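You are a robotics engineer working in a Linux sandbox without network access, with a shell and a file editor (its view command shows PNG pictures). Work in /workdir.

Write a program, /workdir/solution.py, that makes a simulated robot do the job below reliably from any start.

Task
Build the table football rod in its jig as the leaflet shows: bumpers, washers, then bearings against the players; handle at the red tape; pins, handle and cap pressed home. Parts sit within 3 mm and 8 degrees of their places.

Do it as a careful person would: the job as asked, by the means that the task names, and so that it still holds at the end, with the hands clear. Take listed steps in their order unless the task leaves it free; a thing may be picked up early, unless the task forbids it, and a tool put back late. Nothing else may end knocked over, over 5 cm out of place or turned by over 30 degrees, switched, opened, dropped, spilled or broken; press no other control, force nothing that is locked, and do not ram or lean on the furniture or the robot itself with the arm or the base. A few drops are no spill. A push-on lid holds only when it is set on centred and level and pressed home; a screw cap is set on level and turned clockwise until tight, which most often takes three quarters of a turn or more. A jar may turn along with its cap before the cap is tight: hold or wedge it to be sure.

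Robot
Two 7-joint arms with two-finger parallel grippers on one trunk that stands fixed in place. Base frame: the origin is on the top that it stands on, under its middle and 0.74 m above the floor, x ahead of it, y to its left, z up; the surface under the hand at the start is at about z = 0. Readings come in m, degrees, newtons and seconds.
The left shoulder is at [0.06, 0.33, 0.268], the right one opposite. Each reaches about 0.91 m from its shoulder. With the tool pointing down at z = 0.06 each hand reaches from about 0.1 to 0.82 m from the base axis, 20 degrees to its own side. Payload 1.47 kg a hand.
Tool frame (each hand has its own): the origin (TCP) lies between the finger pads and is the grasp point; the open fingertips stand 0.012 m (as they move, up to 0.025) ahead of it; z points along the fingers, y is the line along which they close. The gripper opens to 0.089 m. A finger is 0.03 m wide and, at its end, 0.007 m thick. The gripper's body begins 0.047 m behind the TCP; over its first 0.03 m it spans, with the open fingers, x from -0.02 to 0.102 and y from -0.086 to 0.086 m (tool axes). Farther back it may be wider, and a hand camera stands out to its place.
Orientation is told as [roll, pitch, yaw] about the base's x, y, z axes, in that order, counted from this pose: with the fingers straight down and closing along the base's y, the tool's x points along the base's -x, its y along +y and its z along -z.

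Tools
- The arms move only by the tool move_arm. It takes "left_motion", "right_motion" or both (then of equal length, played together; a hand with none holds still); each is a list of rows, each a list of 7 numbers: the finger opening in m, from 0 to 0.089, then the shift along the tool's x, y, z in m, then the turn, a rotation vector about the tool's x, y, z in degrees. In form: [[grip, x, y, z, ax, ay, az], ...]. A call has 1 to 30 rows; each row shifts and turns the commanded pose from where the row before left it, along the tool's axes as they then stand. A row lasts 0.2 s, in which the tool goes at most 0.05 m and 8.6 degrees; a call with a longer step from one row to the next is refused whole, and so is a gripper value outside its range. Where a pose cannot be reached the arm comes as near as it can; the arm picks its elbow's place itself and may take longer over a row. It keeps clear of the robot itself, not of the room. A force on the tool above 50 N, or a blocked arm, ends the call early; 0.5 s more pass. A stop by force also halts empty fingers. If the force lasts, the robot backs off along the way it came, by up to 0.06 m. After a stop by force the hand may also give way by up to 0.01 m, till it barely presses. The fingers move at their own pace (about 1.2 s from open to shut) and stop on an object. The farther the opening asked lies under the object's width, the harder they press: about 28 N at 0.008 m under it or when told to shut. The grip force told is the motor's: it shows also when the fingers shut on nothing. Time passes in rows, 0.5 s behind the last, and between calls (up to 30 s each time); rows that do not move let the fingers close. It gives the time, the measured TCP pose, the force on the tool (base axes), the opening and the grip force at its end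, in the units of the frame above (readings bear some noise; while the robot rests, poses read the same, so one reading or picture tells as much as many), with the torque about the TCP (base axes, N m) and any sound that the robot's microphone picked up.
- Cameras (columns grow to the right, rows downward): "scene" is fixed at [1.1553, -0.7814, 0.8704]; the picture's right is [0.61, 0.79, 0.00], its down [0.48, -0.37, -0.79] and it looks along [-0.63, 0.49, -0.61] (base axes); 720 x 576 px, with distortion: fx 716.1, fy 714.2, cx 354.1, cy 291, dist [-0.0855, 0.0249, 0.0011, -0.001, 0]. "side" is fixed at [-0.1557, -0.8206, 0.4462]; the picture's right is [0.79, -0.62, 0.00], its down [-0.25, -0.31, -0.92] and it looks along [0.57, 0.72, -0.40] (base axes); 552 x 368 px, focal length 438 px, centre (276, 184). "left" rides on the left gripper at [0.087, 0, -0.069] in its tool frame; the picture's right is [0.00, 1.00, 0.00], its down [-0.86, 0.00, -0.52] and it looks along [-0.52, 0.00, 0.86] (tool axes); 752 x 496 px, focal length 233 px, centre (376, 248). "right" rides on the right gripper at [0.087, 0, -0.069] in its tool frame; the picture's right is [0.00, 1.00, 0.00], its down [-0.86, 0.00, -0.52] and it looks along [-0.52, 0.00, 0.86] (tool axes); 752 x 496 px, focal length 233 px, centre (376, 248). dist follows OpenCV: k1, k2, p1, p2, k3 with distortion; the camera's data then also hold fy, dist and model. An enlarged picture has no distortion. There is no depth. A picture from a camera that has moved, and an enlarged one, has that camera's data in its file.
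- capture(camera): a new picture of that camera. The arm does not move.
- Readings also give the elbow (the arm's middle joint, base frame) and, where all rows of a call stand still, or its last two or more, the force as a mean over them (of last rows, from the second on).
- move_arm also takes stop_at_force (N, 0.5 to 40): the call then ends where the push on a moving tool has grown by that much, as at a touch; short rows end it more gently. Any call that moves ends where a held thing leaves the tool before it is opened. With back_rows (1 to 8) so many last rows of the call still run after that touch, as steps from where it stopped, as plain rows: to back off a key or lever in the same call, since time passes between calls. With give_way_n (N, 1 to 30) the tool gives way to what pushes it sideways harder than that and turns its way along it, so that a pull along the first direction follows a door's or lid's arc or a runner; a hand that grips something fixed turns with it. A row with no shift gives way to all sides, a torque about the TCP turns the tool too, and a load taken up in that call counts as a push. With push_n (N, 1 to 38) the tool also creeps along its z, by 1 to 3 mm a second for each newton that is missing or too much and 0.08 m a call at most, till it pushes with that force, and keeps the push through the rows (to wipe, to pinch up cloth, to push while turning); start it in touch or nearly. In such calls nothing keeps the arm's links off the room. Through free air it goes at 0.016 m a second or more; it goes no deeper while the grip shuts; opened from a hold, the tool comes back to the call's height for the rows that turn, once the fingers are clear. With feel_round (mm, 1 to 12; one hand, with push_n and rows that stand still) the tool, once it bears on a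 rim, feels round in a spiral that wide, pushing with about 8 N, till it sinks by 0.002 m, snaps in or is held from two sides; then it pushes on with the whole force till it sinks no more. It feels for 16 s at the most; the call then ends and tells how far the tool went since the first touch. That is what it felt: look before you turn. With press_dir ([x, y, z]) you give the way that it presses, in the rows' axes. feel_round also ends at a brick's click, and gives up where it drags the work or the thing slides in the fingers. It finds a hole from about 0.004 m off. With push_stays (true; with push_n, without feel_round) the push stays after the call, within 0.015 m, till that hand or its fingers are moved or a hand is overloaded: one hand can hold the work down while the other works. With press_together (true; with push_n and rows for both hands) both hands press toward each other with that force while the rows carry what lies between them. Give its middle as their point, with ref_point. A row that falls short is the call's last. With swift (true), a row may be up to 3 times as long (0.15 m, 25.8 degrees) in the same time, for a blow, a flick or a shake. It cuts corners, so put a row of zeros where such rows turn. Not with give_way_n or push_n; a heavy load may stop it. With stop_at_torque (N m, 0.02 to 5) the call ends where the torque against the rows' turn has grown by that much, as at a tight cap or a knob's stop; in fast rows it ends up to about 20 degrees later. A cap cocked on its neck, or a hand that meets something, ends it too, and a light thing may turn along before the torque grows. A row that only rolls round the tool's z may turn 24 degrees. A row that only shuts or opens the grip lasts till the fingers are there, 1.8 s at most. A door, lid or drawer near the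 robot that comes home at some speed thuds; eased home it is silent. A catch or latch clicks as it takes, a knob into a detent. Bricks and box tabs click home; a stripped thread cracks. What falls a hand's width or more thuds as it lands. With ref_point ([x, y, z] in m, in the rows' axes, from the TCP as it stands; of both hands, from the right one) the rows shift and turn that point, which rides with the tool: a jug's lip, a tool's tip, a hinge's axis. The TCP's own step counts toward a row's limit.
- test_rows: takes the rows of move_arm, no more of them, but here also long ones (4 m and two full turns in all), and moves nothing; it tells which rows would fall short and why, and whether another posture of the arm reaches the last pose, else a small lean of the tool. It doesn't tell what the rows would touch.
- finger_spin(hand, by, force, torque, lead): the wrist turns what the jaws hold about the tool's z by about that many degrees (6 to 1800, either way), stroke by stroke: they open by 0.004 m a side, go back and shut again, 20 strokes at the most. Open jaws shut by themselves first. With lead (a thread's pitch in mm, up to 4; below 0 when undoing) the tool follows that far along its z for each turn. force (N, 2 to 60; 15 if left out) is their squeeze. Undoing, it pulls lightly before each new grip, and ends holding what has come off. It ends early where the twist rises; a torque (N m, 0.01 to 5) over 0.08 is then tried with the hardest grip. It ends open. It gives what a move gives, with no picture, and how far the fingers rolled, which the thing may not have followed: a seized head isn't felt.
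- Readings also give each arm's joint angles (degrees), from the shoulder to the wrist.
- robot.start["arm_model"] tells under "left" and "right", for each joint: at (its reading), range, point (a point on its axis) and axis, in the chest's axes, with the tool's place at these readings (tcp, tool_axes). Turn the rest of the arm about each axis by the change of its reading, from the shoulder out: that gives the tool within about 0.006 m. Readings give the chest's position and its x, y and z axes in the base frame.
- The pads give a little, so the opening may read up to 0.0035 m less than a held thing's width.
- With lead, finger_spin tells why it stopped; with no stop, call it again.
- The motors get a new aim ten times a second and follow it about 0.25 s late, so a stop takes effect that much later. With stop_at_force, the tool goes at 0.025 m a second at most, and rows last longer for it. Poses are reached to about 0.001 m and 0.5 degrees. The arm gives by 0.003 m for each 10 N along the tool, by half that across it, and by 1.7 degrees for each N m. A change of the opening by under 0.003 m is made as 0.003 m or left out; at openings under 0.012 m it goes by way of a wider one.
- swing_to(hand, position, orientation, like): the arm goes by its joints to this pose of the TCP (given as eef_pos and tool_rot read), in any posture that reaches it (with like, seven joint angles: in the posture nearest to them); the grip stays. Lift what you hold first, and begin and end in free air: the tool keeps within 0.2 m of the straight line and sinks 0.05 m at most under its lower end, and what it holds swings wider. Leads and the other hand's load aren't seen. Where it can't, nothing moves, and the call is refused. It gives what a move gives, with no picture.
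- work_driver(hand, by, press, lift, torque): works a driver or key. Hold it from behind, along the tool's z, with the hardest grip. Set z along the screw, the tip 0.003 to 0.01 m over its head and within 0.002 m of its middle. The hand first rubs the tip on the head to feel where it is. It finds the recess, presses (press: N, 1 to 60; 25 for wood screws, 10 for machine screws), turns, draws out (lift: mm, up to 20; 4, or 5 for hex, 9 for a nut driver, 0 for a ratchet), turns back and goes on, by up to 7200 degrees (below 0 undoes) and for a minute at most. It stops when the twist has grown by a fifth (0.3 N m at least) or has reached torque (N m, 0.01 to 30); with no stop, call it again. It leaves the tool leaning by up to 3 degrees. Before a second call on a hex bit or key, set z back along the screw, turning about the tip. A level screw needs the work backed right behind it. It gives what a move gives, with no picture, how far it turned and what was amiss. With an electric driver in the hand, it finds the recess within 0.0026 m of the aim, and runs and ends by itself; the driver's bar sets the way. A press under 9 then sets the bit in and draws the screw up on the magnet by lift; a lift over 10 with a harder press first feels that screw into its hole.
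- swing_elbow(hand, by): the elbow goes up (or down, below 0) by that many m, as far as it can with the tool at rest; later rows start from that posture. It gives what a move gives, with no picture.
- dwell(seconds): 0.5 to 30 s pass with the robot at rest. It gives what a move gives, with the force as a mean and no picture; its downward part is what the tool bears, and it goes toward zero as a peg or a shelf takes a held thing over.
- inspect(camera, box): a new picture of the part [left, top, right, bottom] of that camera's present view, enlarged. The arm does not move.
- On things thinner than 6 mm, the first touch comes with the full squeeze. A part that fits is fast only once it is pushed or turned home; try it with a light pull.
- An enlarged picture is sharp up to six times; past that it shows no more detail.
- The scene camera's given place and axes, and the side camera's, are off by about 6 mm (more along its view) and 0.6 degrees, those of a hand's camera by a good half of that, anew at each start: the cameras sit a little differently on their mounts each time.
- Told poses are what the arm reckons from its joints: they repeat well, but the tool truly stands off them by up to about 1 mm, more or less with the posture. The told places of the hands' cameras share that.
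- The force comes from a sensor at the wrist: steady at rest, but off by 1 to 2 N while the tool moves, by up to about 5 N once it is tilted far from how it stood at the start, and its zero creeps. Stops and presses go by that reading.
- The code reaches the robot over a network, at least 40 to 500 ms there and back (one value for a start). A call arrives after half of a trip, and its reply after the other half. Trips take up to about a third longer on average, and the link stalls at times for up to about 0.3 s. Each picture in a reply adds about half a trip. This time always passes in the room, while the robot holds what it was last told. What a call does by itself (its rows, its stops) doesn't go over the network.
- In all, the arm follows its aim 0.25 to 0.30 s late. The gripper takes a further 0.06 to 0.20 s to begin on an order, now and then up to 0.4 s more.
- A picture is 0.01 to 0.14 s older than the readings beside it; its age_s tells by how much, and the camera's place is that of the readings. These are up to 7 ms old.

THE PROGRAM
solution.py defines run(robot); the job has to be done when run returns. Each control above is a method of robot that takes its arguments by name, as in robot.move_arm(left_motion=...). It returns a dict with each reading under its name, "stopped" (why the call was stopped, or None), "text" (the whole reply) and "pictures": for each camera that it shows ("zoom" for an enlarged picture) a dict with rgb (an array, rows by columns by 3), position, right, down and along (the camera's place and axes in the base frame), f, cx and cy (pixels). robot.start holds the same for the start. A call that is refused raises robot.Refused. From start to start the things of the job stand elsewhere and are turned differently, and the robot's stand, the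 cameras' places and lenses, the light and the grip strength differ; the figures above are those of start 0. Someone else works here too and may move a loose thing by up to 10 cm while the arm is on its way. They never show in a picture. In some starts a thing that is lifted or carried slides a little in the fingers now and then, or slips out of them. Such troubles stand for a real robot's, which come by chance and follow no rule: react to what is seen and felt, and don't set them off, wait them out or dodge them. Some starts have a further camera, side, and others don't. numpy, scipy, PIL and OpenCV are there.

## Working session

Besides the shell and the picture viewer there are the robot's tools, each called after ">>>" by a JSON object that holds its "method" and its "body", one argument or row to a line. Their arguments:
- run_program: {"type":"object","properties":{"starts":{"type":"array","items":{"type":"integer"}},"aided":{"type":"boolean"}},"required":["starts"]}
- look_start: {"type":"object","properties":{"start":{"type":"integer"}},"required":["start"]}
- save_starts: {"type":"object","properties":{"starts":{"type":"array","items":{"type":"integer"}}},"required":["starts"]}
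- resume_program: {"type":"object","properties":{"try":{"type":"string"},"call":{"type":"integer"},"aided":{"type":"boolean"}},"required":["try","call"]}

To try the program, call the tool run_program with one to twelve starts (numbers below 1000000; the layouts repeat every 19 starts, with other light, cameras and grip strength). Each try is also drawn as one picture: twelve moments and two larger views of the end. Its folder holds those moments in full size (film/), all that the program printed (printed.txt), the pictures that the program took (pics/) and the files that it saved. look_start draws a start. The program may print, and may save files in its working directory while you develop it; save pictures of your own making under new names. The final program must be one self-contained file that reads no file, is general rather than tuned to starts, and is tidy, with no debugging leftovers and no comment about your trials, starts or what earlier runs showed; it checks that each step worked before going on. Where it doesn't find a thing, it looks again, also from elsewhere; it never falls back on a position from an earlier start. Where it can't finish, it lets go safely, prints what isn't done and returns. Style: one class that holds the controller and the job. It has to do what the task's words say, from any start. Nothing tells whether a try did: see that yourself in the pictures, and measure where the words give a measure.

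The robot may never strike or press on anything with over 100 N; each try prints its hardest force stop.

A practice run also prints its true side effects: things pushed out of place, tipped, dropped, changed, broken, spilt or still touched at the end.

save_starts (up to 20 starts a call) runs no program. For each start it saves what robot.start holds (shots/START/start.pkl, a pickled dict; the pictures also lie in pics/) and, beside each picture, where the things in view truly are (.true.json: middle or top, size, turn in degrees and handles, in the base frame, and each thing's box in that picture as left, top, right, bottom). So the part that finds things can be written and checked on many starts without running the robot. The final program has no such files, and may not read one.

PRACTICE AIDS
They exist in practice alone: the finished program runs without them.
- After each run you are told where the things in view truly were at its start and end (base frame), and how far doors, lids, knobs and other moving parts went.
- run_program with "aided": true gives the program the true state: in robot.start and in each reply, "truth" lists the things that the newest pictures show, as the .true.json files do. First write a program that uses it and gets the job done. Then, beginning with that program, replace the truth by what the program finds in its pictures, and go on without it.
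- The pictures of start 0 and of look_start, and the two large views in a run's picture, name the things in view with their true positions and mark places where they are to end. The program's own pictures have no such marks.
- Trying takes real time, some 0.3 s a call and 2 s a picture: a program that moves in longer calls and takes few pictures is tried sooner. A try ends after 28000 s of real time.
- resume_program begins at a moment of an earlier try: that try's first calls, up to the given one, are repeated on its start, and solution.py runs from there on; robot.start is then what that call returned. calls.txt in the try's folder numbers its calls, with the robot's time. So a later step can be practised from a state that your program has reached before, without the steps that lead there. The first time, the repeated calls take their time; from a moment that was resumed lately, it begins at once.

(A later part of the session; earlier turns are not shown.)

```bash
cd /workdir && cat src/d_vision.py
```

```text
    def survey(self, stands=STANDS):
        """Pictures of the whole work top, taken by both hands from high up."""
        views = []
        for ahead, aside, pitch in stands:
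            for hand in sorted(HANDS, key=lambda hand: SIDE[hand] * spot(self.pose(hand))[1]):
                self.travel(hand, frame([ahead, SIDE[hand] * aside, 0.30], attitude(180.0, pitch)))
            views += [self.enlarge(hand, [left, 0, left + 440, 290]) for hand in HANDS for left in (0, 312)]
        return views

    def screw_views(self, hand):
        """Pictures of the jig's screws from all round."""
        jig, views = self.all_of("jig")[0], []
        self.park(OTHER[hand])
        for along, yaw, slant, distance in ((0, 180, 0, 0.22), (1, 90, 25, 0.2), (-1, 90, -10, 0.2),
                                            (0, 180, 30, 0.27), (-1, 270, 25, 0.2), (1, 270, -10, 0.2)):
            point = placed(jig.pose, SCREWS.mean(0) + Y * along * SCREWS[:, 1].max())
            self.travel(hand, self.viewpoint(hand, point, distance, yaw, slant))
            views.append(self.snap(hand, point, 0.15 if along else 0.22))
        return views

    def calibrate(self, views):
        """Finds the jig's place, how each camera sits on its hand and how far each arm is off."""
        jig, seen = self.all_of("jig")[0], []
        for view in views:
            for screw in SCREWS:
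                pose = jig.pose @ frame(screw)
                if in_view(view, spot(pose), 25.0):
                    pose = search(view, "screw", [pose], 0.012)[0]
                    pose, mark = fit([view], "screw", pose, (3, 3, 0, 0, 0, 0), reach=0.002)
                    if mark > FAIR:
                        seen.append((view, screw, project(view, spot(pose))))
        if min(sum(view.hand == hand for view, _, _ in seen) for hand in HANDS) < 6:
            raise Trouble("the jig's screws were not seen")
        sigma = np.array([0.02, 0.02, 0, 0, 0, 0.03] + ([0.0035] * 3 + [0.007] * 3 + [0.0006, 0.0006, 0.001]) * 2)

        def unpack(values):
            jig_error, *errors = np.split(values * sigma, [6, 15])
            return (jig.pose @ twist(jig_error), {hand: twist(error[:6]) for hand, error in zip(HANDS, errors)},
                    {hand: error[6:] for hand, error in zip(HANDS, errors)})

        def misses(values):
            pose, mount_error, bias = unpack(values)
            rows = [values]
            for view, screw, pixel in seen:
                local = placed(inverse(view.pose @ mount_error[view.hand]), placed(pose, screw) + bias[view.hand])
                rows.append((local[:2] - (pixel - view.centre) * local[2] / view.f) / 0.0003)
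            return np.concatenate(rows)

        values = least_squares(misses, np.zeros(len(sigma)), loss="soft_l1", f_scale=2.0).x
        values = least_squares(misses, values, loss="cauchy", f_scale=2.5).x
        jig.pose, self.mount_error, self.bias = unpack(values)
        self.aim = {hand: shifted(self.aim[hand], -self.bias[hand]) for hand in HANDS}

    # ------------------------------------------------------------------ finding things

    def all_of(self, kind):
        return [thing for thing in self.things if thing.kind == kind]

    def scenery(self, point, reach, skip=()):
        """The known pieces round a point."""
        return [(pose, part) for pose, part in self.pieces(skip) if np.linalg.norm(gap_to(pose, part, point)) < reach]

    def ground(self, point):
        """The height of the board or of the table under a point."""
        boards = [(thing.pose, DRAWINGS[thing.kind][0]) for thing in self.all_of("jig") + self.all_of("tray")]
        return max([0.0] + [part.high[2] for pose, part in boards if not gap_to(pose, part, point)[:2].any()])

    def taken(self, point, kind, skip):
        """Whether a patch at this point belongs to a thing that is known already."""
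        skip = list(skip) + ([] if kind in FIXTURES else self.all_of("jig") + self.all_of("tray"))
        skip += self.all_of("rod") if kind == "rest" else []
        return any(np.linalg.norm(gap_to(pose, part, [*point[:2], placed(pose, (part.low + part.high) / 2)[2]])) < 0.002
                   for pose, part in self.walls + self.pieces(skip))

    def has_room(self, kind, pose, skip):
        """Whether a part could lie so without being inside another thing."""
        skip = list(skip) + (self.all_of("tray") if kind in IN_TRAY else [])
        corners = np.concatenate([part.corners for part in DRAWINGS[kind]])
        return self.clearance(placed(pose, corners)[None], 0.0, skip)[0] > -0.0025

    def match(self, views, kind, lie, place, skip=()):
        """Fits a thing that lies so to the patch at a place. Returns its pose and a mark."""
        span, step, reach = SWEEPS.get(kind, (180.0, 12.0, 0.0075))
        corners = np.concatenate([part.corners for part in DRAWINGS[kind]])
        lying = shifted(lie, -placed(lie, np.array(KIT[kind].patch) * MM) * [1, 1, 0])
        foot = frame([*place[:2], 0.0 if kind in FIXTURES else self.ground(place)])
        scenery = self.scenery(spot(foot @ lying), np.linalg.norm(corners, axis=1).max() + 0.05, skip)

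        def merit(view):
            steepness = unit(spot(view.pose) - place)[2]
            return in_view(view, place, 15.0) * (0.1 + in_view(view, placed(foot @ lying, corners)).mean()) * steepness

        stands = {}
        for view in sorted(filter(merit, views), key=merit, reverse=True):
            stands.setdefault(tuple(spot(view.pose).round(2)), view)
        views = list(stands.values())[:3]
        views = [view for view in views if merit(view) > 0.6 * merit(views[0])]
        best = foot @ lying, 0.0
        for view in views[:2]:
            pose = search(view, kind, turned_about(foot @ lying, place, np.arange(-span, span, step)), reach, scenery)[0]
            about = placed(pose, np.array(KIT[kind].patch) * MM)
            turns = turned_about(pose, about, np.array([0.0, -0.4, 0.4]) * step)
            pose = search(view, kind, turns, max(0.0045, reach / 5), scenery)[0]
            spread = (reach / 2 / MM, reach / 2 / MM, 0, 0, 0, step / 2)
            result = fit([view] if kind == "jig" else views, kind, pose, spread, scenery, reach=max(0.003, reach / 4))
            best = max(best, result, key=lambda result: result[1])
            if not FAIR / 3 < best[1] < KIT[kind].sure:
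                break
        return best

    def detect(self, views, kind, lie, count, skip=()):
        """Marks and poses for up to so many things of a kind that lie so in the views, besides the known ones."""
        entry = KIT[kind]
        height = placed(lie, np.array(entry.patch) * MM)[2] + (0.003 if kind in IN_TRAY else 0.0)
        size = 1.8 * DRAWINGS[kind][0].high[1:] if upright(lie) else np.array(entry.size) * MM
        places = [placed(tray.pose, [x * MM, y * MM, height + 0.003]) for tray in self.all_of("tray")
                  for nest, x, y, _, _ in NESTS if nest == kind]
        places += list(patches(views, entry.colours, size, height, self.table))
        peaks = (place for place in places if not self.taken(place, kind, skip))
        found = []
        for _, place in zip(range(4 + 6 * count), peaks):
            pose, mark = self.match(views, kind, lie, place, skip)
            if mark > entry.sure / 2 and (kind in FIXTURES or self.has_room(kind, pose, skip)):
                found = sorted(found + [(mark, pose)], key=lambda result: -result[0])
                found = [(mark, pose) for index, (mark, pose) in enumerate(found) if not any(
                    np.linalg.norm(spot(pose) - spot(other)) < max(size) for _, other in found[:index])]
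            if sum(mark > entry.sure for mark, _ in found) >= count:
                break
        return found[:count]

    def note(self, views, kinds):
        """Adds the things of these kinds that the views show and that are not known yet."""
        for kind in kinds:
            known = len(self.all_of(kind))
            if known < KIT[kind].count:
                for number, (mark, pose) in enumerate(self.detect(views, kind, LIES[kind], KIT[kind].count - known), known + 1):
                    self.things.append(SimpleNamespace(name=f"{kind} {number}", kind=kind, pose=LIES[kind], fitted=False,
                                                       doubtful=mark < KIT[kind].sure and kind in GRIPS))
                    self.update(self.things[-1], pose)

    def overlook(self, point, distance, span):
        """A picture from above a point, in a list that is empty where no hand gets there."""
        hand = self.visit(point, distance)
        return [self.snap(hand, point, span)] if hand else []

    def sweep(self):
        """Closer pictures of the whole work top, piece by piece."""
        return [view for index, aside in enumerate(np.arange(-0.54, 0.55, 0.18))
                for ahead in (0.16, 0.36, 0.54)[::1 if index % 2 else -1]
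                for view in self.overlook(np.array([ahead, aside, 0.0]), 0.26, 0.3)]

    def take_stock(self):
        """Finds the jig, calibrates the cameras on it, and finds everything else."""
        views = self.survey()
        self.table = table_top(views)
        self.note(views, ["jig"])
        if not self.things:
            views += self.survey(OTHER_STANDS)
            self.note(views, ["jig"])
        if not self.things:
            raise Trouble("the jig was not found")
        self.calibrate([view for hand in HANDS for view in self.screw_views(hand)])
        for view in views:
            view.pose = shifted(view.pose @ self.mount_error[view.hand], -self.bias[view.hand])
        self.note(views, KIT)
        for look in (lambda: self.survey(OTHER_STANDS), self.sweep):
            if self.missing():
                self.note(look(), KIT)
        if self.missing():
            raise Trouble("not found: " + ", ".join(self.missing()))
        for thing in self.things:
            if thing.doubtful:
                self.find_again(thing)

    def missing(self):
        return [kind for kind in KIT if kind not in ("pin block", "rest", "dish") and len(self.all_of(kind)) < KIT[kind].count]

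    def find_again(self, thing):
        """Looks for a thing that is not where it was, nearby and then all over, and checks finds from close by."""
        kind, last, refuted = thing.kind, spot(thing.pose) * [1, 1, 0], []
        lies = [LIES[kind]] + ([UPENDED[kind]] if kind in UPENDED else [])
        thing.fitted = False
        for look in (lambda: self.overlook(last, 0.28, 0.34), self.survey, lambda: self.survey(OTHER_STANDS), self.sweep):
            views = look()
            finds = [find for lie in lies for find in self.detect(views, kind, lie, 1 + len(refuted), [thing])]
            for _, pose in sorted(finds, key=lambda find: -find[0])[:3 + len(refuted)]:
                place = placed(pose, np.array(KIT[kind].patch) * MM)
                if all(np.linalg.norm(place - other) > 0.02 for other in refuted):
                    close = self.overlook(place, 0.19, 2 * extent(kind)[1] + 0.06)
                    pose, mark = max((self.match(close, kind, lie, place, [thing]) for lie in lies), key=lambda find: find[1])
                    if mark > 0.75 * KIT[kind].sure:
                        self.update(thing, pose)
                        return
                    refuted.append(place)
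        raise Trouble(f"the {kind} was not found again")

    def update(self, thing, pose):
        """A round part looks alike from both ends, so it is taken to point about as before, or down."""
        if thing.kind in IN_TRAY and axis(pose, 0) @ (axis(thing.pose, 0) - 0.3 * Z) < 0:
            pose = pose @ END_FOR_END
        thing.pose = pose

    # ------------------------------------------------------------------ close looks

    def in_the_way(self, thing):
        """The pieces round a thing and in the hands, which may hide it or lie behind it."""
        middle, radius = extent(thing.kind)
        return self.scenery(placed(thing.pose, middle), radius + 0.04, [thing]) + [
            (self.held_pose(hand), part) for hand in HANDS if self.held[hand] for part in DRAWINGS[self.held[hand][0].kind]]

    def measure(self, view, thing, spread, turns=(0.0,), reach=0.009):
        """Corrects a thing's pose by a close view. Returns False if it is not about where it should be."""
        middle, scenery = placed(thing.pose, extent(thing.kind)[0]), self.in_the_way(thing)
        axes = np.eye(3) if upright(thing.pose) else level_axes(thing.pose)
        plane = axes[:, 0], axes[:, 1] * (spread[1] >= spread[0] / 2)
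        found = search(view, thing.kind, turned_about(thing.pose, middle, np.array(turns)), reach, scenery, plane)[0]
        pose, mark = max((fit([view], thing.kind, pose, spread, scenery, axes, 0.002) for pose in (thing.pose, found)),
                         key=lambda result: result[1])
        if mark > 0.6 * KIT[thing.kind].sure:
            thing.pose = pose
        return mark > 0.6 * KIT[thing.kind].sure

    def look_at(self, hand, thing, spread, turns=(0.0,), reach=0.009):
        middle, radius = extent(thing.kind)
        return self.measure(self.snap(hand, placed(thing.pose, middle), 2 * radius + 0.035), thing, spread, turns, reach)

    def confirm(self, hand, thing, spread, reach=0.009):
        """Whether a thing is about where it should be, seen from here or else from elsewhere. If not, it is sought."""
        if hand and self.look_at(hand, thing, spread, reach=reach):
            return True
        for slant in (0.0, 30.0):
            hand = self.visit(spot(thing.pose), 0.19, slants=(slant,))
            if hand and self.look_at(hand, thing, spread, reach=reach):
                return True
        self.find_again(thing)
        return False

    def look_in_hand(self, hand, toward=None):
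        """Measures how the held thing sits in the fingers. Returns the view, which may take in a point too,
        or None if the thing has slid too far to be measured."""
        thing, tool, pose = self.held[hand][0], self.pose(hand), self.held_pose(hand)
        middle, radius = extent(thing.kind)
        middle = placed(pose, middle)
        toward = middle if toward is None else toward
        view = self.snap(hand, (middle + toward) / 2, 2 * radius + 0.025 + np.linalg.norm(toward - middle) / 2)
        scenery = self.scenery(middle, radius + 0.1)
        pinch = placed(tool, Z * (tip_reach(self.width(hand)) - 0.005))
        firm = fit([view], thing.kind, pose, (1.2, 0.3, 1.2, 0.3, 1.5, 0.7), scenery, tool[:3, :3], 0.002)
        pivots = float(not upright(pose))
        turns = np.unique(np.array([0.0, -7.0, 7.0, -14.0, 14.0, -24.0, 24.0]) * pivots)
        slid = search(view, thing.kind, turned_about(pose, pinch, turns, axis(tool, 1)), 0.009, scenery, (Z, np.zeros(3)))[0]
        slid = fit([view], thing.kind, slid, (2, 0.3, 3 * pivots, 0.3, 6 * pivots, 1), scenery, tool[:3, :3], 0.003)
        shown = [mark * len(outline(view, thing.kind, pose, scenery).points) for pose, mark in (firm, slid)]
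        found, mark = slid if slid[1] > firm[1] + 0.08 and shown[1] > shown[0] else firm
        if mark < (FAIR if thing.kind == "pin" else 1.75 * FAIR):
            return None
        self.held[hand] = thing, inverse(found) @ tool
        return view if np.linalg.norm(placed(found @ inverse(pose), pinch) - pinch) < 0.0045 else None
```

```bash
cd /workdir && cat src/e_handling.py
```

```text
    # ------------------------------------------------------------------ taking and setting down

    def grasps(self, thing):
        """Ways to hold a thing: the tool's pose in its frame, its width there, and a demerit."""
        ways, level = [], turn(Z, heading(axis(thing.pose, 1)) - 90.0)
        ground = min(self.ground(spot(thing.pose)), max(0.0, spot(thing.pose)[2] - spot(LIES[thing.kind])[2] + 0.001))
        grips = UPENDED_GRIPS if upright(thing.pose) else GRIPS
        for yaw, width, (along, height), depth, floor, pitches, aside, demerit in grips[thing.kind]:
            middle = spot(thing.pose) + level @ [along, 0.0, height] * MM
            rolls = (0, -10, 10) if demerit else (0,)
            for side, pitch, roll, offset in product((0.0, 180.0), pitches, rolls, {0, -aside, aside}):
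                axes = level @ attitude(yaw + side, pitch, roll)
                pose = frame(middle - axes @ [offset * MM, 0.0, tip_reach(width * MM) - depth * MM], axes)
                corners = [(x, y * (width / 2 + 8) * MM, tip_reach(width * MM) - z) for x, z in FINGERTIP for y in (-1, 1)]
                lift = max(0.0, ground + floor * MM - placed(pose, corners)[:, 2].min())
                if lift < 0.7 * depth * MM:
                    ways.append(SimpleNamespace(
                        pose=inverse(thing.pose) @ shifted(pose, Z * lift), width=width * MM, exact=not demerit,
                        demerit=demerit + abs(pitch - pitches[0]) / 250 + (abs(offset) + abs(roll)) / 150))
        return ways

    def marks(self, thing, ways, poses, gap, skip=()):
        """Marks for holding a thing at some poses, by hand, pose and way to hold it."""
        marks = np.zeros((len(HANDS), len(poses), len(ways)))
        for width in {way.width for way in ways}:
            chosen = [index for index, way in enumerate(ways) if way.width == width]
            tools = (np.asarray(poses)[:, None] @ np.array([ways[index].pose for index in chosen])).reshape(-1, 4, 4)
            for row, hand in enumerate(HANDS):
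                low = self.rate(hand, tools, width + gap, (thing, *skip))
                high = (self.postures(hand, shifted(tools, Z * HOVER))[1] - 3.0) / 10.0
                mark = np.minimum(low, high)
                marks[row][:, chosen] = (mark * (1.0 - 0.5 * axis(tools, 1)[:, 2] ** 2 * (mark > 0))).reshape(len(poses), -1)
        return marks - [way.demerit for way in ways] * (marks > 0) * marks

    def open_places(self, thing):
        """Poses on open table, away from where the rod is to go, at which a thing can be put down."""
        ground = level_grid(0.012)[70:250:10, 150:-150:10].reshape(-1, 3)
        free = np.minimum(self.clearance(ground[:, None], 0.0, (thing,), enough=0.1),
                          np.abs(placed(inverse(self.all_of("jig")[0].pose), ground)[:, 0]) - 0.02)
        merit = np.minimum(free - extent(thing.kind)[1], 0.045) - 0.03 * np.abs(ground[:, 1])
        lie = LIES[thing.kind]
        if thing.kind in UPENDED and upright(thing.pose):
            lie = frame(spot(UPENDED[thing.kind]), thing.pose[:3, :3])
        poses = []
        for _ in range(3):
            place = ground[merit.argmax()] * [1, 1, 0]
            merit[np.linalg.norm(ground - place, axis=1) < 0.15] = -1.0
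            centred = shifted(lie, -extent(thing.kind)[0] * [1, 1, 0])
            poses += list(frame(place, turn(Z, np.arange(0.0, 360.0, 30.0))) @ centred)
        return np.array(poses)

    def plan(self, thing, goals, skip=(), aside=False):
        """Picks a hand, a way to hold the thing and a goal; or a place on the way, if none suits."""
        def best(ways, here, there, goals, direct):
            both = np.minimum(here, there) + 0.1 * (here + there) * (np.minimum(here, there) > 0)
            row, goal, way = np.unravel_index(np.argmax(both), both.shape)
            return SimpleNamespace(thing=thing, hand=HANDS[row], way=ways[way], goal=goals[goal], direct=direct,
                                   mark=both.max())

        ways = self.grasps(thing)
        exact = [way for way in ways if way.exact]
        if not exact:
            return SimpleNamespace(thing=thing, direct=False, mark=0.0)
        there = self.marks(thing, exact, goals, 0.004, skip)
        direct = best(exact, self.marks(thing, exact, [thing.pose], 0.005), there, goals, True)
        if direct.mark > 0.5 and not aside:
            return direct
        here = self.marks(thing, ways, [thing.pose], 0.005)
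        places = self.open_places(thing)
        onward = np.minimum(self.marks(thing, exact, places, 0.012), there.max(1, keepdims=True)).max((0, 2))
        chosen = np.argsort(-here.max((0, 1)))[:8]
        ways = [ways[index] for index in chosen]
        down = np.minimum(self.marks(thing, ways, places, 0.008), onward[:, None])
        staged = best(ways, here[:, :, chosen], down, places, False)
        return staged if aside or direct.mark <= 0 or staged.mark > 1.3 * direct.mark + 0.15 else direct

    def pick(self, hand, thing, way):
        """Takes a thing and lifts it. Returns False if it has to be planned anew."""
        self.park(OTHER[hand])
        planned = thing.pose
        angles = self.postures(hand, (planned @ way.pose)[None])[0]
        gaps = (0.02, 0.014, 0.009, 0.005)
        gap = next((gap for gap in gaps if self.arm_clearance(hand, angles, way.width + gap, (thing,))[0] > 0.003), gaps[-1])
        self.set_grip(hand, max(way.width + gap, 0.024))
        self.travel(hand, shifted(planned @ way.pose, Z * HOVER))
        turns = [0.0, -8.0, 8.0] + ([180.0, 172.0, 188.0] if thing.kind == "pin" else [])
        if not self.look_at(hand, thing, (3, 3, 0, 0, 0, 6), turns):
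            self.find_again(thing)
            return False
        tool = thing.pose @ way.pose
        if angle_between(thing.pose, planned) > 15 or self.rate(hand, tool[None], way.width + gap, (thing,))[0] <= 0:
            return False
        self.opening[hand] = way.width + gap
        self.settle(hand, shifted(tool, Z * 0.03))
        self.shift(hand, -Z * 0.012, step=0.006, stop_at_force=6.0)
        self.settle(hand, shifted(tool, Z * 0.018))
        self.shift(hand, -Z * 0.018, step=0.003, rest=1, stop_at_force=5.0)
        if spot(self.pose(hand))[2] > spot(tool)[2] + 0.002:
            self.setbacks.append((hand, tool, 0.3))
            self.shift(hand, Z * HOVER)
            return False
        self.settle(hand, tool)
        self.set_grip(hand, way.width - SQUEEZE.get(thing.kind, 0.008))
        if abs(self.width(hand) - way.width) > 0.0045:
            self.setbacks.append((hand, tool, 0.6))
            self.release(hand, way.width + gap)
            return False
        self.held[hand] = thing, inverse(thing.pose) @ tool @ frame(spot(inverse(tool) @ self.pose(hand)) * [1, 0, 1])
        self.shift(hand, Z * 0.012, step=0.006)
        self.shift(hand, Z * (HOVER - 0.012), step=0.02)
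        return True

    def release(self, hand, opening, away=Z * HOVER):
        """Opens the fingers and takes the hand away."""
        if self.held[hand]:
            self.held[hand][0].pose = self.held_pose(hand)
        self.held[hand] = None
        self.set_grip(hand, opening)
        self.shift(hand, unit(away) * 0.015, step=0.008)
        self.shift(hand, away - unit(away) * 0.015)

    def carry(self, hand, pose, toward=None):
        """Brings the held thing to a pose in free air and returns a view of it. If it has slid, it is set down."""
        self.travel(hand, pose @ self.held[hand][1])
        view = self.look_in_hand(hand, toward)
        if view is None:
            raise Lost(self.put_aside(hand))
        return view

    def bring(self, hand, pose):
        self.settle(hand, pose @ self.held[hand][1])

    def feel_down(self, hand, goal, force=3.0):
        """Lowers the held thing to a goal's height, or till it touches. Returns how far above it it stays."""
        def above():
            return spot(self.held_pose(hand))[2] - spot(goal)[2]

        self.shift(hand, -Z * (above() + 0.002), step=0.0015, rest=1, stop_at_force=force)
        return above()

    def put_down(self, hand, pose):
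        """Sets the held thing on the table."""
        thing = self.held[hand][0]
        self.travel(hand, shifted(pose, Z * HOVER) @ self.held[hand][1])
        doubt = 0.0 if self.look_in_hand(hand) else 0.02
        self.bring(hand, shifted(pose, Z * (0.012 + doubt)))
        self.feel_down(hand, shifted(pose, -Z * doubt), 2.0)
        self.release(hand, self.width(hand) + 0.012)
        thing.pose = pose

    def put_aside(self, hand):
        """Sets the held thing on the best open place, and returns it."""
        thing, grasp = self.held[hand]
        places = self.open_places(thing)
        self.put_down(hand, places[self.rate(hand, places @ grasp, self.opening[hand] + 0.02).argmax()])
        return thing

    def handiest(self, stages, opening, skip, hands=HANDS):
        """The hand, and the first pose of the series, that suit best all along; and their mark."""
        options = []
        for hand in hands:
            marks = np.min([self.rate(hand, poses, opening, skip) for poses in stages], 0)
            effort = np.abs(self.postures(hand, stages[0])[0] - self.joints(hand)).max(1) / 1000
            effort += np.linalg.norm(spot(stages[0]) - self.shoulder[hand], axis=1) + 2.0 * (1.0 + axis(stages[0], 2)[:, 2])
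            best = np.argmax(marks - effort)
            options.append((marks[best] - effort[best], hand, stages[0][best], marks[best]))
        return max(options, key=lambda option: option[0])[1:]

    def plan_shove(self, thing, push):
        """The hand, opening and pose with which a finger's edge can best shove a thing over the table; and a mark."""
        way, corners = unit(push), np.concatenate([placed(thing.pose, part.corners) for part in DRAWINGS[thing.kind]])
        plans = [SimpleNamespace(mark=0.0)]
        swept = corners + np.linspace(0.0, 1.0, 8)[:, None, None] * push
        free = self.clearance(swept, 0.0, [thing])
        if free.min() < min(free[0], 0.0) - 0.001:
            return plans[0]
        behind = (spot(thing.pose) + way * (((corners - spot(thing.pose)) @ way).min() - 0.004)) * [1, 1, 0]
        for opening in (0.0, 0.04, 0.065, 0.085):
            tools, tip, (cloud, room) = [], tip_reach(opening), hand_cloud(opening)
            edges = {finger * (opening / 2 + 0.0035) * bool(opening) + off for finger in (-1, 1) for off in (0, -0.004, 0.004)}
            for side, edge, pitch, roll in product((-1, 1), edges, LEANS[:3], LEANS[:3]):
                axes = attitude(heading(-side * way), pitch, roll)
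                tool = frame(behind - axes @ [side * FINGER_EDGE, edge, tip - 0.004], axes)
                lift = 0.0015 - placed(tool, cloud)[:, 2].min()
                if lift < 0.0095:
                    tools.append(shifted(tool, Z * (self.ground(behind) + lift)))
            stages = np.array([shifted(np.array(tools), offset)
                               for offset in (*np.linspace(0.0, push + way * 0.004, 4), Z * HOVER)])
            for index in range(4):
                stages = stages[:, self.clearance(placed(stages[index], cloud), room, [thing], 0.002) > 0]
            if not stages.size:
                continue
            hand, tool, mark = self.handiest(stages, opening, [thing])
            plans.append(SimpleNamespace(hand=hand, tool=tool, opening=opening, push=push, mark=mark))
            if mark > 0.6:
                break
        return max(plans, key=lambda plan: plan.mark)

    def shove(self, thing, plan):
        hand, way = plan.hand, unit(plan.push)
        self.park(OTHER[hand])
        self.set_grip(hand, plan.opening)
        self.travel(hand, shifted(plan.tool, Z * HOVER))
        self.settle(hand, shifted(plan.tool, Z * 0.035))
        if self.move(hand, plan.tool, step=0.005, stop_at_force=4.0):
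            self.shift(hand, plan.push + way * 0.004, step=0.003, stop_at_force=5.0)
            thing.pose = shifted(thing.pose, way * max(0.0, (spot(self.pose(hand)) - spot(plan.tool)) @ way - 0.004))
        else:
            self.setbacks.append((hand, plan.tool, 0.3))
        self.shift(hand, -way * 0.003)
        self.shift(hand, Z * HOVER)

    def free(self, thing):
        """Shoves a part that is hard to take to where it is easier. Returns False if there is no way to."""
        ways, options = self.grasps(thing), []
        now = self.marks(thing, ways, [thing.pose], 0.005).max(initial=0.0)
        for length, yaw in product((0.02, 0.045, 0.07), range(0, 360, 15)):
            plan = self.plan_shove(thing, turn(Z, yaw) @ axis(self.station(1, 0.0), 0) * length)
            if plan.mark > 0:
                then = self.marks(thing, ways, [shifted(thing.pose, plan.push)], 0.005).max(initial=1.0 - bool(ways))
                if then > now + 0.1:
                    options.append((min(plan.mark, 0.5) + min(then, 0.5) - length, plan))
                    if options[-1][0] > 0.8:
                        break
        if options:
            self.shove(thing, max(options, key=lambda option: option[0])[1])
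            self.find_again(thing)
        return bool(options)

    def fetch(self, kind, goals, skip=()):
        """Gets a loose thing of a kind into a hand that can bring it to one of the goals."""
        for _ in range(10):
            plans = [self.plan(thing, goals, skip) for thing in self.all_of(kind) if not thing.fitted]
            plan = max(plans, key=lambda plan: plan.mark + 0.5 * plan.direct * (plan.mark > 0.2))
            if plan.mark < TIGHT:
                before = plan.thing.pose
                self.find_again(plan.thing)
                if apart(before, plan.thing.pose, 0.005, 10.0) or self.free(plan.thing):
                    continue
                plan = self.plan(plan.thing, goals, skip)
            if plan.mark <= 0:
                break
            if self.pick(plan.hand, plan.thing, plan.way):
                if plan.direct:
                    return plan.hand, plan.thing, plan.goal
                self.put_down(plan.hand, plan.goal)
        raise Trouble(f"a {kind} could not be taken")
```

```bash
cd /workdir && cat src/f_job.py
```

```text
    # ------------------------------------------------------------------ players, rod and chests

    def station(self, index, height):
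        """The pose over one of the jig's three pockets."""
        return self.all_of("jig")[0].pose @ frame([0.0, STATIONS[index] * MM, height])

    def fitted_at(self, kind, index):
        return min((thing for thing in self.all_of(kind) if thing.fitted),
                   key=lambda thing: np.linalg.norm(spot(thing.pose) - spot(self.station(index, ROD_HEIGHT))))

    def sits(self, hand, thing, goal):
        """Whether a thing that the hand has just let go of is seen to sit at its goal."""
        thing.pose = goal
        if not self.confirm(hand, thing, (2, 2, 0.5, 1.5, 1.5, 2), 0.0045):
            return False
        thing.fitted = not apart(thing.pose, goal, 0.0028, 6.0)
        return thing.fitted

    def fit_player(self, index):
        goal = self.station(index, PLAYER_FLOOR)
        hand, player, _ = self.fetch("player", goal[None])
        self.carry(hand, shifted(goal, Z * HOVER))
        for aside, ahead in PECKS:
            self.bring(hand, goal @ frame(np.array([-ahead - 0.3, aside, 9.0]) * MM))
            if self.feel_down(hand, goal) < 0.0025:
                self.release(hand, 0.052)
                return self.sits(hand, player, goal)
            self.shift(hand, Z * 0.004)
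        self.shift(hand, Z * HOVER)
        self.put_aside(hand)
        return False

    def groove_line(self, rod):
        """The rod's pose in the players' grooves, with its holes up and over theirs."""
        points = np.array([spot(self.fitted_at("player", index).pose) for index in range(3)])
        along = (points[2] - points[0]) * np.sign((points[2] - points[0]) @ axis(rod.pose, 0))
        return frame([*points.mean(0)[:2], ROD_HEIGHT], turn(Z, heading(along)))

    def make_room(self):
        """Moves a loose part aside that the players or the rod would shut in. Returns True when there is none left."""
        rod = self.all_of("rod")[0]
        movers = [(player, self.station(index, PLAYER_FLOOR)) for index, player in enumerate(self.all_of("player"))
                  if not player.fitted] + [(rod, self.station(1, ROD_HEIGHT) @ frame(axes=turn(Z, 90.0)))]
        for thing in self.all_of("chest") + self.all_of("pin"):
            if abs(placed(inverse(self.station(1, 0.0)), spot(thing.pose))[0]) > 0.16:
                continue
            ways, resting = self.grasps(thing), [(mover, mover.pose) for mover, _ in movers]
            marks = []
            for state in (movers, resting):
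                for mover, pose in state:
                    mover.pose = pose
                marks.append(self.marks(thing, ways, [thing.pose], 0.005).max(initial=-1.0))
            later, now = marks
            if later < min(0.4, 0.8 * now) and now > 0:
                plan = self.plan(thing, *self.goals(thing.kind, 1), aside=True)
                if plan.mark > 0:
                    if self.pick(plan.hand, thing, plan.way):
                        self.put_down(plan.hand, plan.goal)
                    return False
        return True

    def clear_ends(self):
        """Pushes the dish a little aside if its ball stands where the parts have to pass onto the rod."""
        line = inverse(self.groove_line(self.all_of("rod")[0]))

        def intrusion(point):
            along, aside, _ = placed(line, point)
            return min(0.05 - abs(aside), ROD_END + (0.064 if along > 0 else 0.135) - abs(along))

        for dish in self.all_of("dish"):
            if intrusion(spot(dish.pose)) > -0.008:
                for view in self.overlook(spot(dish.pose), 0.19, 0.13):
                    self.measure(view, dish, (4, 4, 0, 0, 0, 8), (0.0, -12.0, 12.0))
            if intrusion(spot(dish.pose)) > 0.0:
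                pushes = [turn(Z, yaw) @ axis(dish.pose, 0) * way for yaw in range(0, 360, 90)
                          for way in np.arange(0.008, 0.037, 0.004)]
                pushes.sort(key=lambda push: 5 * max(intrusion(spot(dish.pose) + push), -0.002) + np.linalg.norm(push))
                for push in pushes:
                    if intrusion(spot(dish.pose) + push) < intrusion(spot(dish.pose)):
                        plan = self.plan_shove(dish, push)
                        if plan.mark > 0:
                            self.shove(dish, plan)
                            break
        return True

    def rod_grasps(self, rod, goal):
        """A grasp for each hand that suits the rod's place and its goal."""
        options = {}
        for hand in HANDS:
            end, ways = SIDE[hand] * np.sign(axis(rod.pose, 0)[1]), []
            for along, side, roll in product(np.arange(0.06, 0.39, 0.015), (0.0, 180.0), (0.0, -20.0, 20.0)):
                axes = attitude(side, 0.0, roll)
                pose = frame(X * end * along - axes[:, 2] * (tip_reach(0.015) - 0.007), axes)
                demerit = abs(roll) / 150 + abs(along - 0.24) + 0.15 * (axes[0, 0] * end < 0)
                ways.append(SimpleNamespace(pose=pose, width=0.015, along=along, demerit=demerit))
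            marks = self.marks(rod, ways, [rod.pose, goal], 0.014)[HANDS.index(hand)].min(0)
            options[hand] = list(zip(marks, ways))
        pairs = [(min(left[0], right[0]) + 0.1 * (left[0] + right[0]), left[1].pose, right[1].pose)
                 for left in options["left"] for right in options["right"] if left[1].along + right[1].along > 0.3]
        mark, *grasps = max(pairs, key=lambda pair: pair[0])
        if mark <= 0:
            raise Trouble("the rod is out of reach")
        return dict(zip(HANDS, grasps))

    def measure_rod(self, rod, points):
        """Corrects the rod's place along its axis and its roll by its tape and holes."""
        views = []
        for point in points:
            hand = self.visit(point, 0.17, (90.0, 270.0), (15.0, 0.0, 30.0))
            views.append(self.snap(hand, point, 0.13))
            for player in self.all_of("player"):
                if np.linalg.norm(spot(player.pose) - point) < 0.03:
                    self.measure(views[-1], player, (1.5, 1.5, 0.2, 0.5, 0.5, 1.5), reach=0.003)
        if rod.fitted:
            line = self.groove_line(rod)
            rod.pose = shifted(line, axis(line, 0) * ((spot(rod.pose) - spot(line)) @ axis(line, 0)))
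        results = []
        for roll, slide in product((0.0, -20.0, 20.0), (0.0, -0.004, 0.004)):
            pose = rod.pose @ frame(X * slide, turn(X, roll))
            scenery = self.pieces([rod]) + [(pose, part) for part in DRAWINGS["rod"] if part.solid]
            spread = (3, 0.2, 0.2, 10, 0, 0.05) if rod.fitted else (3, 0.7, 0.2, 10, 0, 0.1)
            results.append(fit(views, "markings", pose, spread, scenery, level_axes(pose)))
        pose, mark = max(results, key=lambda result: result[1])
        if mark > FAIR:
            rod.pose = pose
        return mark > FAIR

    def lay_rod(self):
        rod = self.all_of("rod")[0]
        if not rod.fitted and not self.measure_rod(rod, placed(rod.pose, [X * -0.355, X * -0.17, X * 0.17])):
            self.find_again(rod)
            return False
        goal = self.groove_line(rod)
        grasps = self.rod_grasps(rod, goal)
        for hand in HANDS:
            self.park(hand)
        self.grip_both(0.029)
        for hand in HANDS:
            self.travel(hand, shifted(rod.pose @ grasps[hand], Z * HOVER))
        for hand in HANDS:
            self.settle(hand, shifted(rod.pose @ grasps[hand], Z * 0.02))
            self.shift(hand, -Z * 0.02, step=0.005, stop_at_force=6.0)
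            self.settle(hand, rod.pose @ grasps[hand])
        self.grip_both(0.007)
        self.held = {hand: (rod, grasps[hand]) for hand in HANDS}
        height = ROD_HEIGHT + (0.008 if rod.fitted else 0.034)
        self.shift_both(Z * (height - spot(rod.pose)[2]), step=0.01)
        self.move_all({hand: shifted(goal, Z * (height - ROD_HEIGHT)) @ grasps[hand] for hand in HANDS}, step=0.015)
        self.shift_both(Z * (ROD_HEIGHT + 0.008 - height), step=0.01, rest=2)
        for _ in range(3):
            self.shift_both(np.mean([spot(goal) - spot(self.held_pose(hand)) for hand in HANDS], 0) * [0.6, 0.6, 0.0])
        self.shift_both(-Z * 0.010, step=0.001, rest=1, stop_at_force=3.0)
        self.held = {hand: None for hand in HANDS}
        self.grip_both(0.029)
        self.shift_both(Z * HOVER)
        rod.pose, rod.fitted = goal, True
        if not self.measure_rod(rod, [spot(self.station(index, ROD_HEIGHT)) for index in (2, 1, 0)]):
            return False
        goal = self.groove_line(rod)
        return not apart(rod.pose, goal, 0.0008, 5.0)

    def hole(self, index):
        """The place of the rod's hole at a station, on its axis."""
        rod = self.all_of("rod")[0]
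        if not rod.fitted:
            return spot(self.station(index, ROD_HEIGHT))
        holes = placed(rod.pose, np.outer(STATIONS, X) * MM)
        return holes[np.linalg.norm(holes - spot(self.station(index, ROD_HEIGHT)), axis=1).argmin()]

    def goals(self, kind, index):
        """The poses in which a chest or a pin is held at a station, and the things that it may touch there."""
        if kind == "chest":
            goal = frame([*self.hole(index)[:2], ROD_HEIGHT], self.station(index, 0.0)[:3, :3])
            return goal[None], self.all_of("rod") + self.all_of("player")
        upright = turn(Z, np.arange(0.0, 360.0, 15.0)) @ turn(Y, 90.0)
        return frame([*self.hole(index)[:2], CHEST_TOP + 0.028], upright), ()

    def fit_chest(self, index):
        """The chest comes down on the player's neck, clear of the shorts, and from there slides in between."""
        hand, chest, goal = self.fetch("chest", *self.goals("chest", index))
        self.carry(hand, shifted(goal, Z * HOVER))
        for toward_head in (0.0015, 0.003, 0.0008):
            self.bring(hand, goal @ frame([toward_head, 0.0, 0.014]))
            above = self.feel_down(hand, goal)
            for toward_feet in (0.0002, 0.001, 0.002):
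                if 0.0025 < above < 0.0078:
                    off = spot(goal @ frame(-X * toward_feet)) - spot(self.held_pose(hand))
                    self.shift(hand, off * [1, 1, 0] + Z * 0.0005, rest=1)
                    above = self.feel_down(hand, goal, 4.0)
            if above <= 0.0025:
                self.release(hand, 0.04)
                return self.sits(hand, chest, goal)
            self.shift(hand, Z * 0.006)
        self.shift(hand, Z * HOVER)
        self.put_aside(hand)
        return False

    # ------------------------------------------------------------------ pins

    def set_pin(self, index):
        """Takes a pin and starts it in the holes of a chest and the rod. Returns it, or None if it did not go in."""
        chest = self.fitted_at("chest", index)
        hand, pin, goal = self.fetch("pin", *self.goals("pin", index))
        self.carry(hand, self.held_pose(hand))
        height = CHEST_TOP + DRAWINGS["pin"][1].high[0]
        ahead = unit(axis(goal @ self.held[hand][1], 2) * [1, 1, 0])
        along = axis(self.all_of("rod")[0].pose, 0)

        def depth():
            return height - spot(self.held_pose(hand))[2]

        for forward, sideways in PECKS[:5]:
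            over = frame([*spot(chest.pose)[:2], height + 0.04], goal[:3, :3])
            view = self.carry(hand, over, spot(chest.pose) + Z * 0.014)
            self.measure(view, chest, (1.5, 3, 0.3, 0.5, 0.5, 1.0), reach=0.012)
            touching = frame([*placed(chest.pose, Z * 0.014)[:2], height], goal[:3, :3])
            self.bring(hand, shifted(touching, Z * 0.006 + (ahead * forward + np.cross(Z, ahead) * sideways) * MM))
            self.feel_down(hand, shifted(touching, -Z * 0.012))
            for slide in (0.0, 0.0012, -0.0012, 0.0024, -0.0024):
                if 0.004 < depth() < 0.008:
                    self.shift(hand, Z * 0.002)
                    self.shift(hand, along * (slide + (self.hole(index) - spot(self.held_pose(hand))) @ along), step=0.003)
                    self.feel_down(hand, shifted(touching, -Z * 0.012))
            if depth() >= 0.008:
                self.shift(hand, -Z * (0.018 - depth()), step=0.001, stop_at_force=10.0)
                self.release(hand, 0.024, -axis(self.aim[hand], 2) * 0.04)
                self.shift(hand, Z * 0.05)
                pin.pose = frame(spot(pin.pose), goal[:3, :3])
                return pin
            self.shift(hand, Z * (depth() + 0.02), step=0.005)
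        self.put_aside(hand)
        return None

    def press_pin(self, pin, force):
        """Presses on a pin's head with the shut fingers. Returns the hand, and how proud the pin stays."""
        home = frame([*spot(pin.pose)[:2], CHEST_TOP + 0.004], pin.pose[:3, :3])
        tools = frame(spot(home) + Z * (0.004 + tip_reach(0.0)), np.array([attitude(yaw) for yaw in range(0, 360, 45)]))
        hand, tool, _ = self.handiest([tools, shifted(tools, Z * HOVER)], 0.0, [pin])
        self.park(OTHER[hand])
        self.set_grip(hand, 0.0)
        self.travel(hand, shifted(tool, Z * HOVER))
        self.settle(hand, shifted(tool, Z * (spot(pin.pose)[2] - spot(home)[2] + 0.012)))
        self.move(hand, shifted(tool, Z * 0.003), step=0.002, rest=2, stop_at_force=4.0)
        proud = self.press({hand: tool}, {hand: -Z}, force)[hand]
        pin.pose = shifted(home, Z * proud)
        self.shift(hand, Z * (HOVER - 0.01))
        return hand, proud

    def fit_pin(self, index):
        """Starts a pin, unless one stands in this chest already, and presses it home."""
        standing = [pin for pin in self.all_of("pin") if np.linalg.norm(spot(pin.pose) - self.hole(index)) < 0.045
                    and axis(pin.pose, 0)[2] < -0.9]
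        pin = standing[0] if standing else self.set_pin(index)
        if pin is None:
            return False
        snaps = self.snaps
        hand, proud = self.press_pin(pin, PRESS)
        self.set_grip(hand, 0.04)
        if proud < -0.003:
            self.find_again(pin)
            return False
        pin.fitted = self.confirm(hand, pin, (2, 2, 0.3, 0, 0, 0), 0.006) and (self.snaps > snaps or proud < 0.0015)
        return pin.fitted

    # ------------------------------------------------------------------ parts that go over the rod's ends

    def on_rod(self, end, distance):
        """The pose on the rod's axis at a distance toward an end, with x inward and z up."""
        rod = self.all_of("rod")[0].pose
        return frame(placed(rod, X * end * distance), turn(Z, heading(-end * axis(rod, 0))))

    def along_rod(self, end, pose):
        return end * placed(inverse(self.all_of("rod")[0].pose), spot(pose))[0]

    def thread(self, kind, end):
        """Takes a part and sets it onto an end of the rod. Returns the part, or None if it did not go on."""
        rod, half = self.all_of("rod")[0], half_length(kind)
        rolls = frame(axes=turn(X, np.append(np.arange(0.0, 360.0, 30.0), [-15.0, 15.0])))
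        before = rod.pose
        hand, thing, goal = self.fetch(kind, self.on_rod(end, ROD_END + half + 0.004) @ rolls, [rod])
        view = self.carry(hand, shifted(goal, Z * HOVER), placed(rod.pose, X * end * (ROD_END - 0.03)))
        self.measure_end(view, rod)
        goal = rod.pose @ inverse(before) @ goal
        inward = axis(self.on_rod(end, 0.0), 0)
        self.bring(hand, shifted(goal, Z * 0.025 - inward * 0.004))

        def depth():
            return ROD_END + half - self.along_rod(end, self.held_pose(hand))

        for up, aside in PECKS:
            self.bring(hand, shifted(goal, (np.cross(Z, inward) * aside + Z * up) * MM))
            self.shift(hand, inward * 0.016, step=0.001, stop_at_force=6.0)
            if depth() > 0.007:
                break
            self.shift(hand, -inward * (depth() + 0.004), step=0.004)
        entered = depth() > 0.007
        if not entered or self.look_in_hand(hand) is None:
            self.shift(hand, -inward * (depth() + 0.008), step=0.004)
            self.shift(hand, Z * HOVER)
            self.put_aside(hand)
            if not entered and kind in ("cap", "handle"):
                thing.pose = thing.pose @ END_FOR_END
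            return None
        self.shift(hand, inward * (THREAD[kind] - depth()), step=0.003, stop_at_force=6.0)
        self.release(hand, self.width(hand) + 0.012)
        thing.pose, thing.fitted = self.on_rod(end, self.along_rod(end, thing.pose)), True
        return thing if self.confirm(hand, thing, ON_ROD) else None

    def measure_end(self, view, rod):
        """Corrects the rod's pose, within the play of the pockets, by the bright band on one of its ends."""
        pose, mark = fit([view], "gleam", rod.pose, (0, 0.5, 0, 0, 0, 0.25), self.in_the_way(rod), level_axes(rod.pose), 0.004)
        if mark > FAIR:
            rod.pose = pose

    def push_home(self, things, ends, force):
        """Pushes the parts at the rod's two ends onto their seats with the fingers' edges, both at once so that
        the rod stays put. Returns how far short of their seats they stay together."""
        opening, depth = (0.0, 0.014) if force == PRESS else (0.021, 0.009)
        forks = np.array([frame(axes=turn(X, roll)) @ frame(Z * (tip_reach(opening) - depth), attitude(yaw))
                          for roll in (0.0, -10.0, 10.0, -18.0, 18.0) for yaw in (0.0, 180.0)])
        starts, goals, ways = {}, {}, {}
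        for hand, thing in things.items():
            reach = half_length(thing.kind) + FINGER_EDGE
            first, last = self.along_rod(ends[hand], thing.pose) + reach + 0.008, SEATS[thing.kind] + reach
            stages = [self.on_rod(ends[hand], distance) @ forks for distance in np.linspace(first, last + 0.008, 5)]
            starts[hand] = self.handiest(stages, opening, [thing] + self.all_of("rod"), [hand])[1]
            ways[hand] = axis(self.on_rod(ends[hand], 0.0), 0)
            goals[hand] = shifted(starts[hand], ways[hand] * (first - last))
        self.grip_both(opening)
        for hand in sorted(HANDS, key=lambda hand: SIDE[hand] * spot(self.pose(hand))[1]):
            back = -axis(starts[hand], 2)
            self.travel(hand, shifted(starts[hand], back * HOVER))
            self.settle(hand, shifted(starts[hand], back * 0.03))
            self.move(hand, starts[hand], step=0.005, stop_at_force=4.0)
            self.settle(hand, starts[hand])
        self.move_all({hand: shifted(goals[hand], -ways[hand] * 0.004) for hand in HANDS}, step=0.01, rest=2, stop_at_force=5.0)
        short = self.press(goals, ways, force, 2)
        self.move_all({hand: shifted(self.aim[hand], -axis(goals[hand], 2) * HOVER) for hand in HANDS})
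        for hand, thing in things.items():
            thing.pose = self.on_rod(ends[hand], SEATS[thing.kind] + max(short[hand], 0.0))
        return sum(short.values())

    def threaded(self, kind, end):
        return next((thing for thing in self.all_of(kind) if thing.fitted and self.along_rod(end, thing.pose) > 0), None)

    def fit_pair(self, at_tape, opposite):
        """Sets a part onto each end of the rod, unless it is on already, and pushes both home."""
        things, ends = {}, {}
        for kind, end in ((at_tape, -1), (opposite, 1)):
            hand = HANDS[int(end * axis(self.all_of("rod")[0].pose, 0)[1] < 0)]
            things[hand], ends[hand] = self.threaded(kind, end) or self.thread(kind, end), end
            if things[hand] is None:
                return False
        short = self.push_home(things, ends, PRESS if at_tape == "handle" else 4.0)
        self.grip_both(0.05)
        return all([self.confirm(hand, thing, ON_ROD) for hand, thing in things.items()]) and short < 0.0025

    def check_bearings(self):
        """Whether the bearings have stayed against the players. If not, they and the ends are pushed home again."""
        gap = 0.0
        for end in (-1, 1):
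            bearing = self.threaded("bearing", end)
            if bearing is None or not self.confirm(self.visit(spot(bearing.pose), 0.17), bearing, ON_ROD):
                raise Trouble("a bearing has come off the rod")
            gap += self.along_rod(end, bearing.pose) - SEATS["bearing"]
        if gap > 0.003:
            self.fit_pair("bearing", "bearing")
            self.fit_pair("handle", "cap")
        return gap <= 0.003

    # ------------------------------------------------------------------ the job

    def steps(self):
        """The leaflet's steps: what each is called, its method and the method's arguments."""
        steps = [("room for the players", self.make_room)]
        steps += [(f"player {index + 1}", self.fit_player, index) for index in range(3)]
        steps += [("room at the ends", self.clear_ends), ("room for the rod", self.make_room), ("rod", self.lay_rod)]
        steps += [(f"chest {index + 1}", self.fit_chest, index) for index in range(3)]
        steps += [(f"pin {index + 1}", self.fit_pin, index) for index in range(3)]
        steps += [(kind + "s", self.fit_pair, kind, kind) for kind in ("bumper", "washer", "bearing")]
        return steps + [("handle and cap", self.fit_pair, "handle", "cap"), ("last look", self.check_bearings)]

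    def insist(self, name, step, *arguments):
        """Does a step, and does it again where its check fails, an arm is blocked or its part gets lost."""
        for _ in range(8):
            try:
                for hand in filter(self.held.get, HANDS):
                    self.put_aside(hand)
                if step(*arguments):
                    return
            except Blocked:
                if all(self.held.values()):
                    self.let_go()
            except Lost as lost:
                self.let_go()
                self.find_again(lost.args[0])
        raise Trouble(f"{name} did not pass its check")

    def let_go(self):
        """Sets down what the hands hold and lifts them clear."""
        for hand in HANDS:
            if self.held[hand]:
                self.shift(hand, -Z * spot(self.pose(hand))[2], step=0.005, stop_at_force=3.0)
        for hand in HANDS:
            if self.held[hand] or spot(self.pose(hand))[2] < 0.12:
                self.release(hand, min(MAX_OPENING, self.width(hand) + 0.014))

    def build(self):
        steps = self.steps()
        try:
            self.take_stock()
            while steps:
                self.insist(*steps[0])
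                steps.pop(0)
            if self.snaps < PUSH_FITS:
                print(f"All parts are on their seats and pressed, but {self.snaps} of {PUSH_FITS} push fits were heard to snap.")
        except (Trouble, Lost, Blocked, self.robot.Refused) as trouble:
            print(f"Stopped: {trouble}. Not done: " + ", ".join(step[0] for step in steps))
            self.let_go()
        for hand in HANDS:
            self.park(hand)
```

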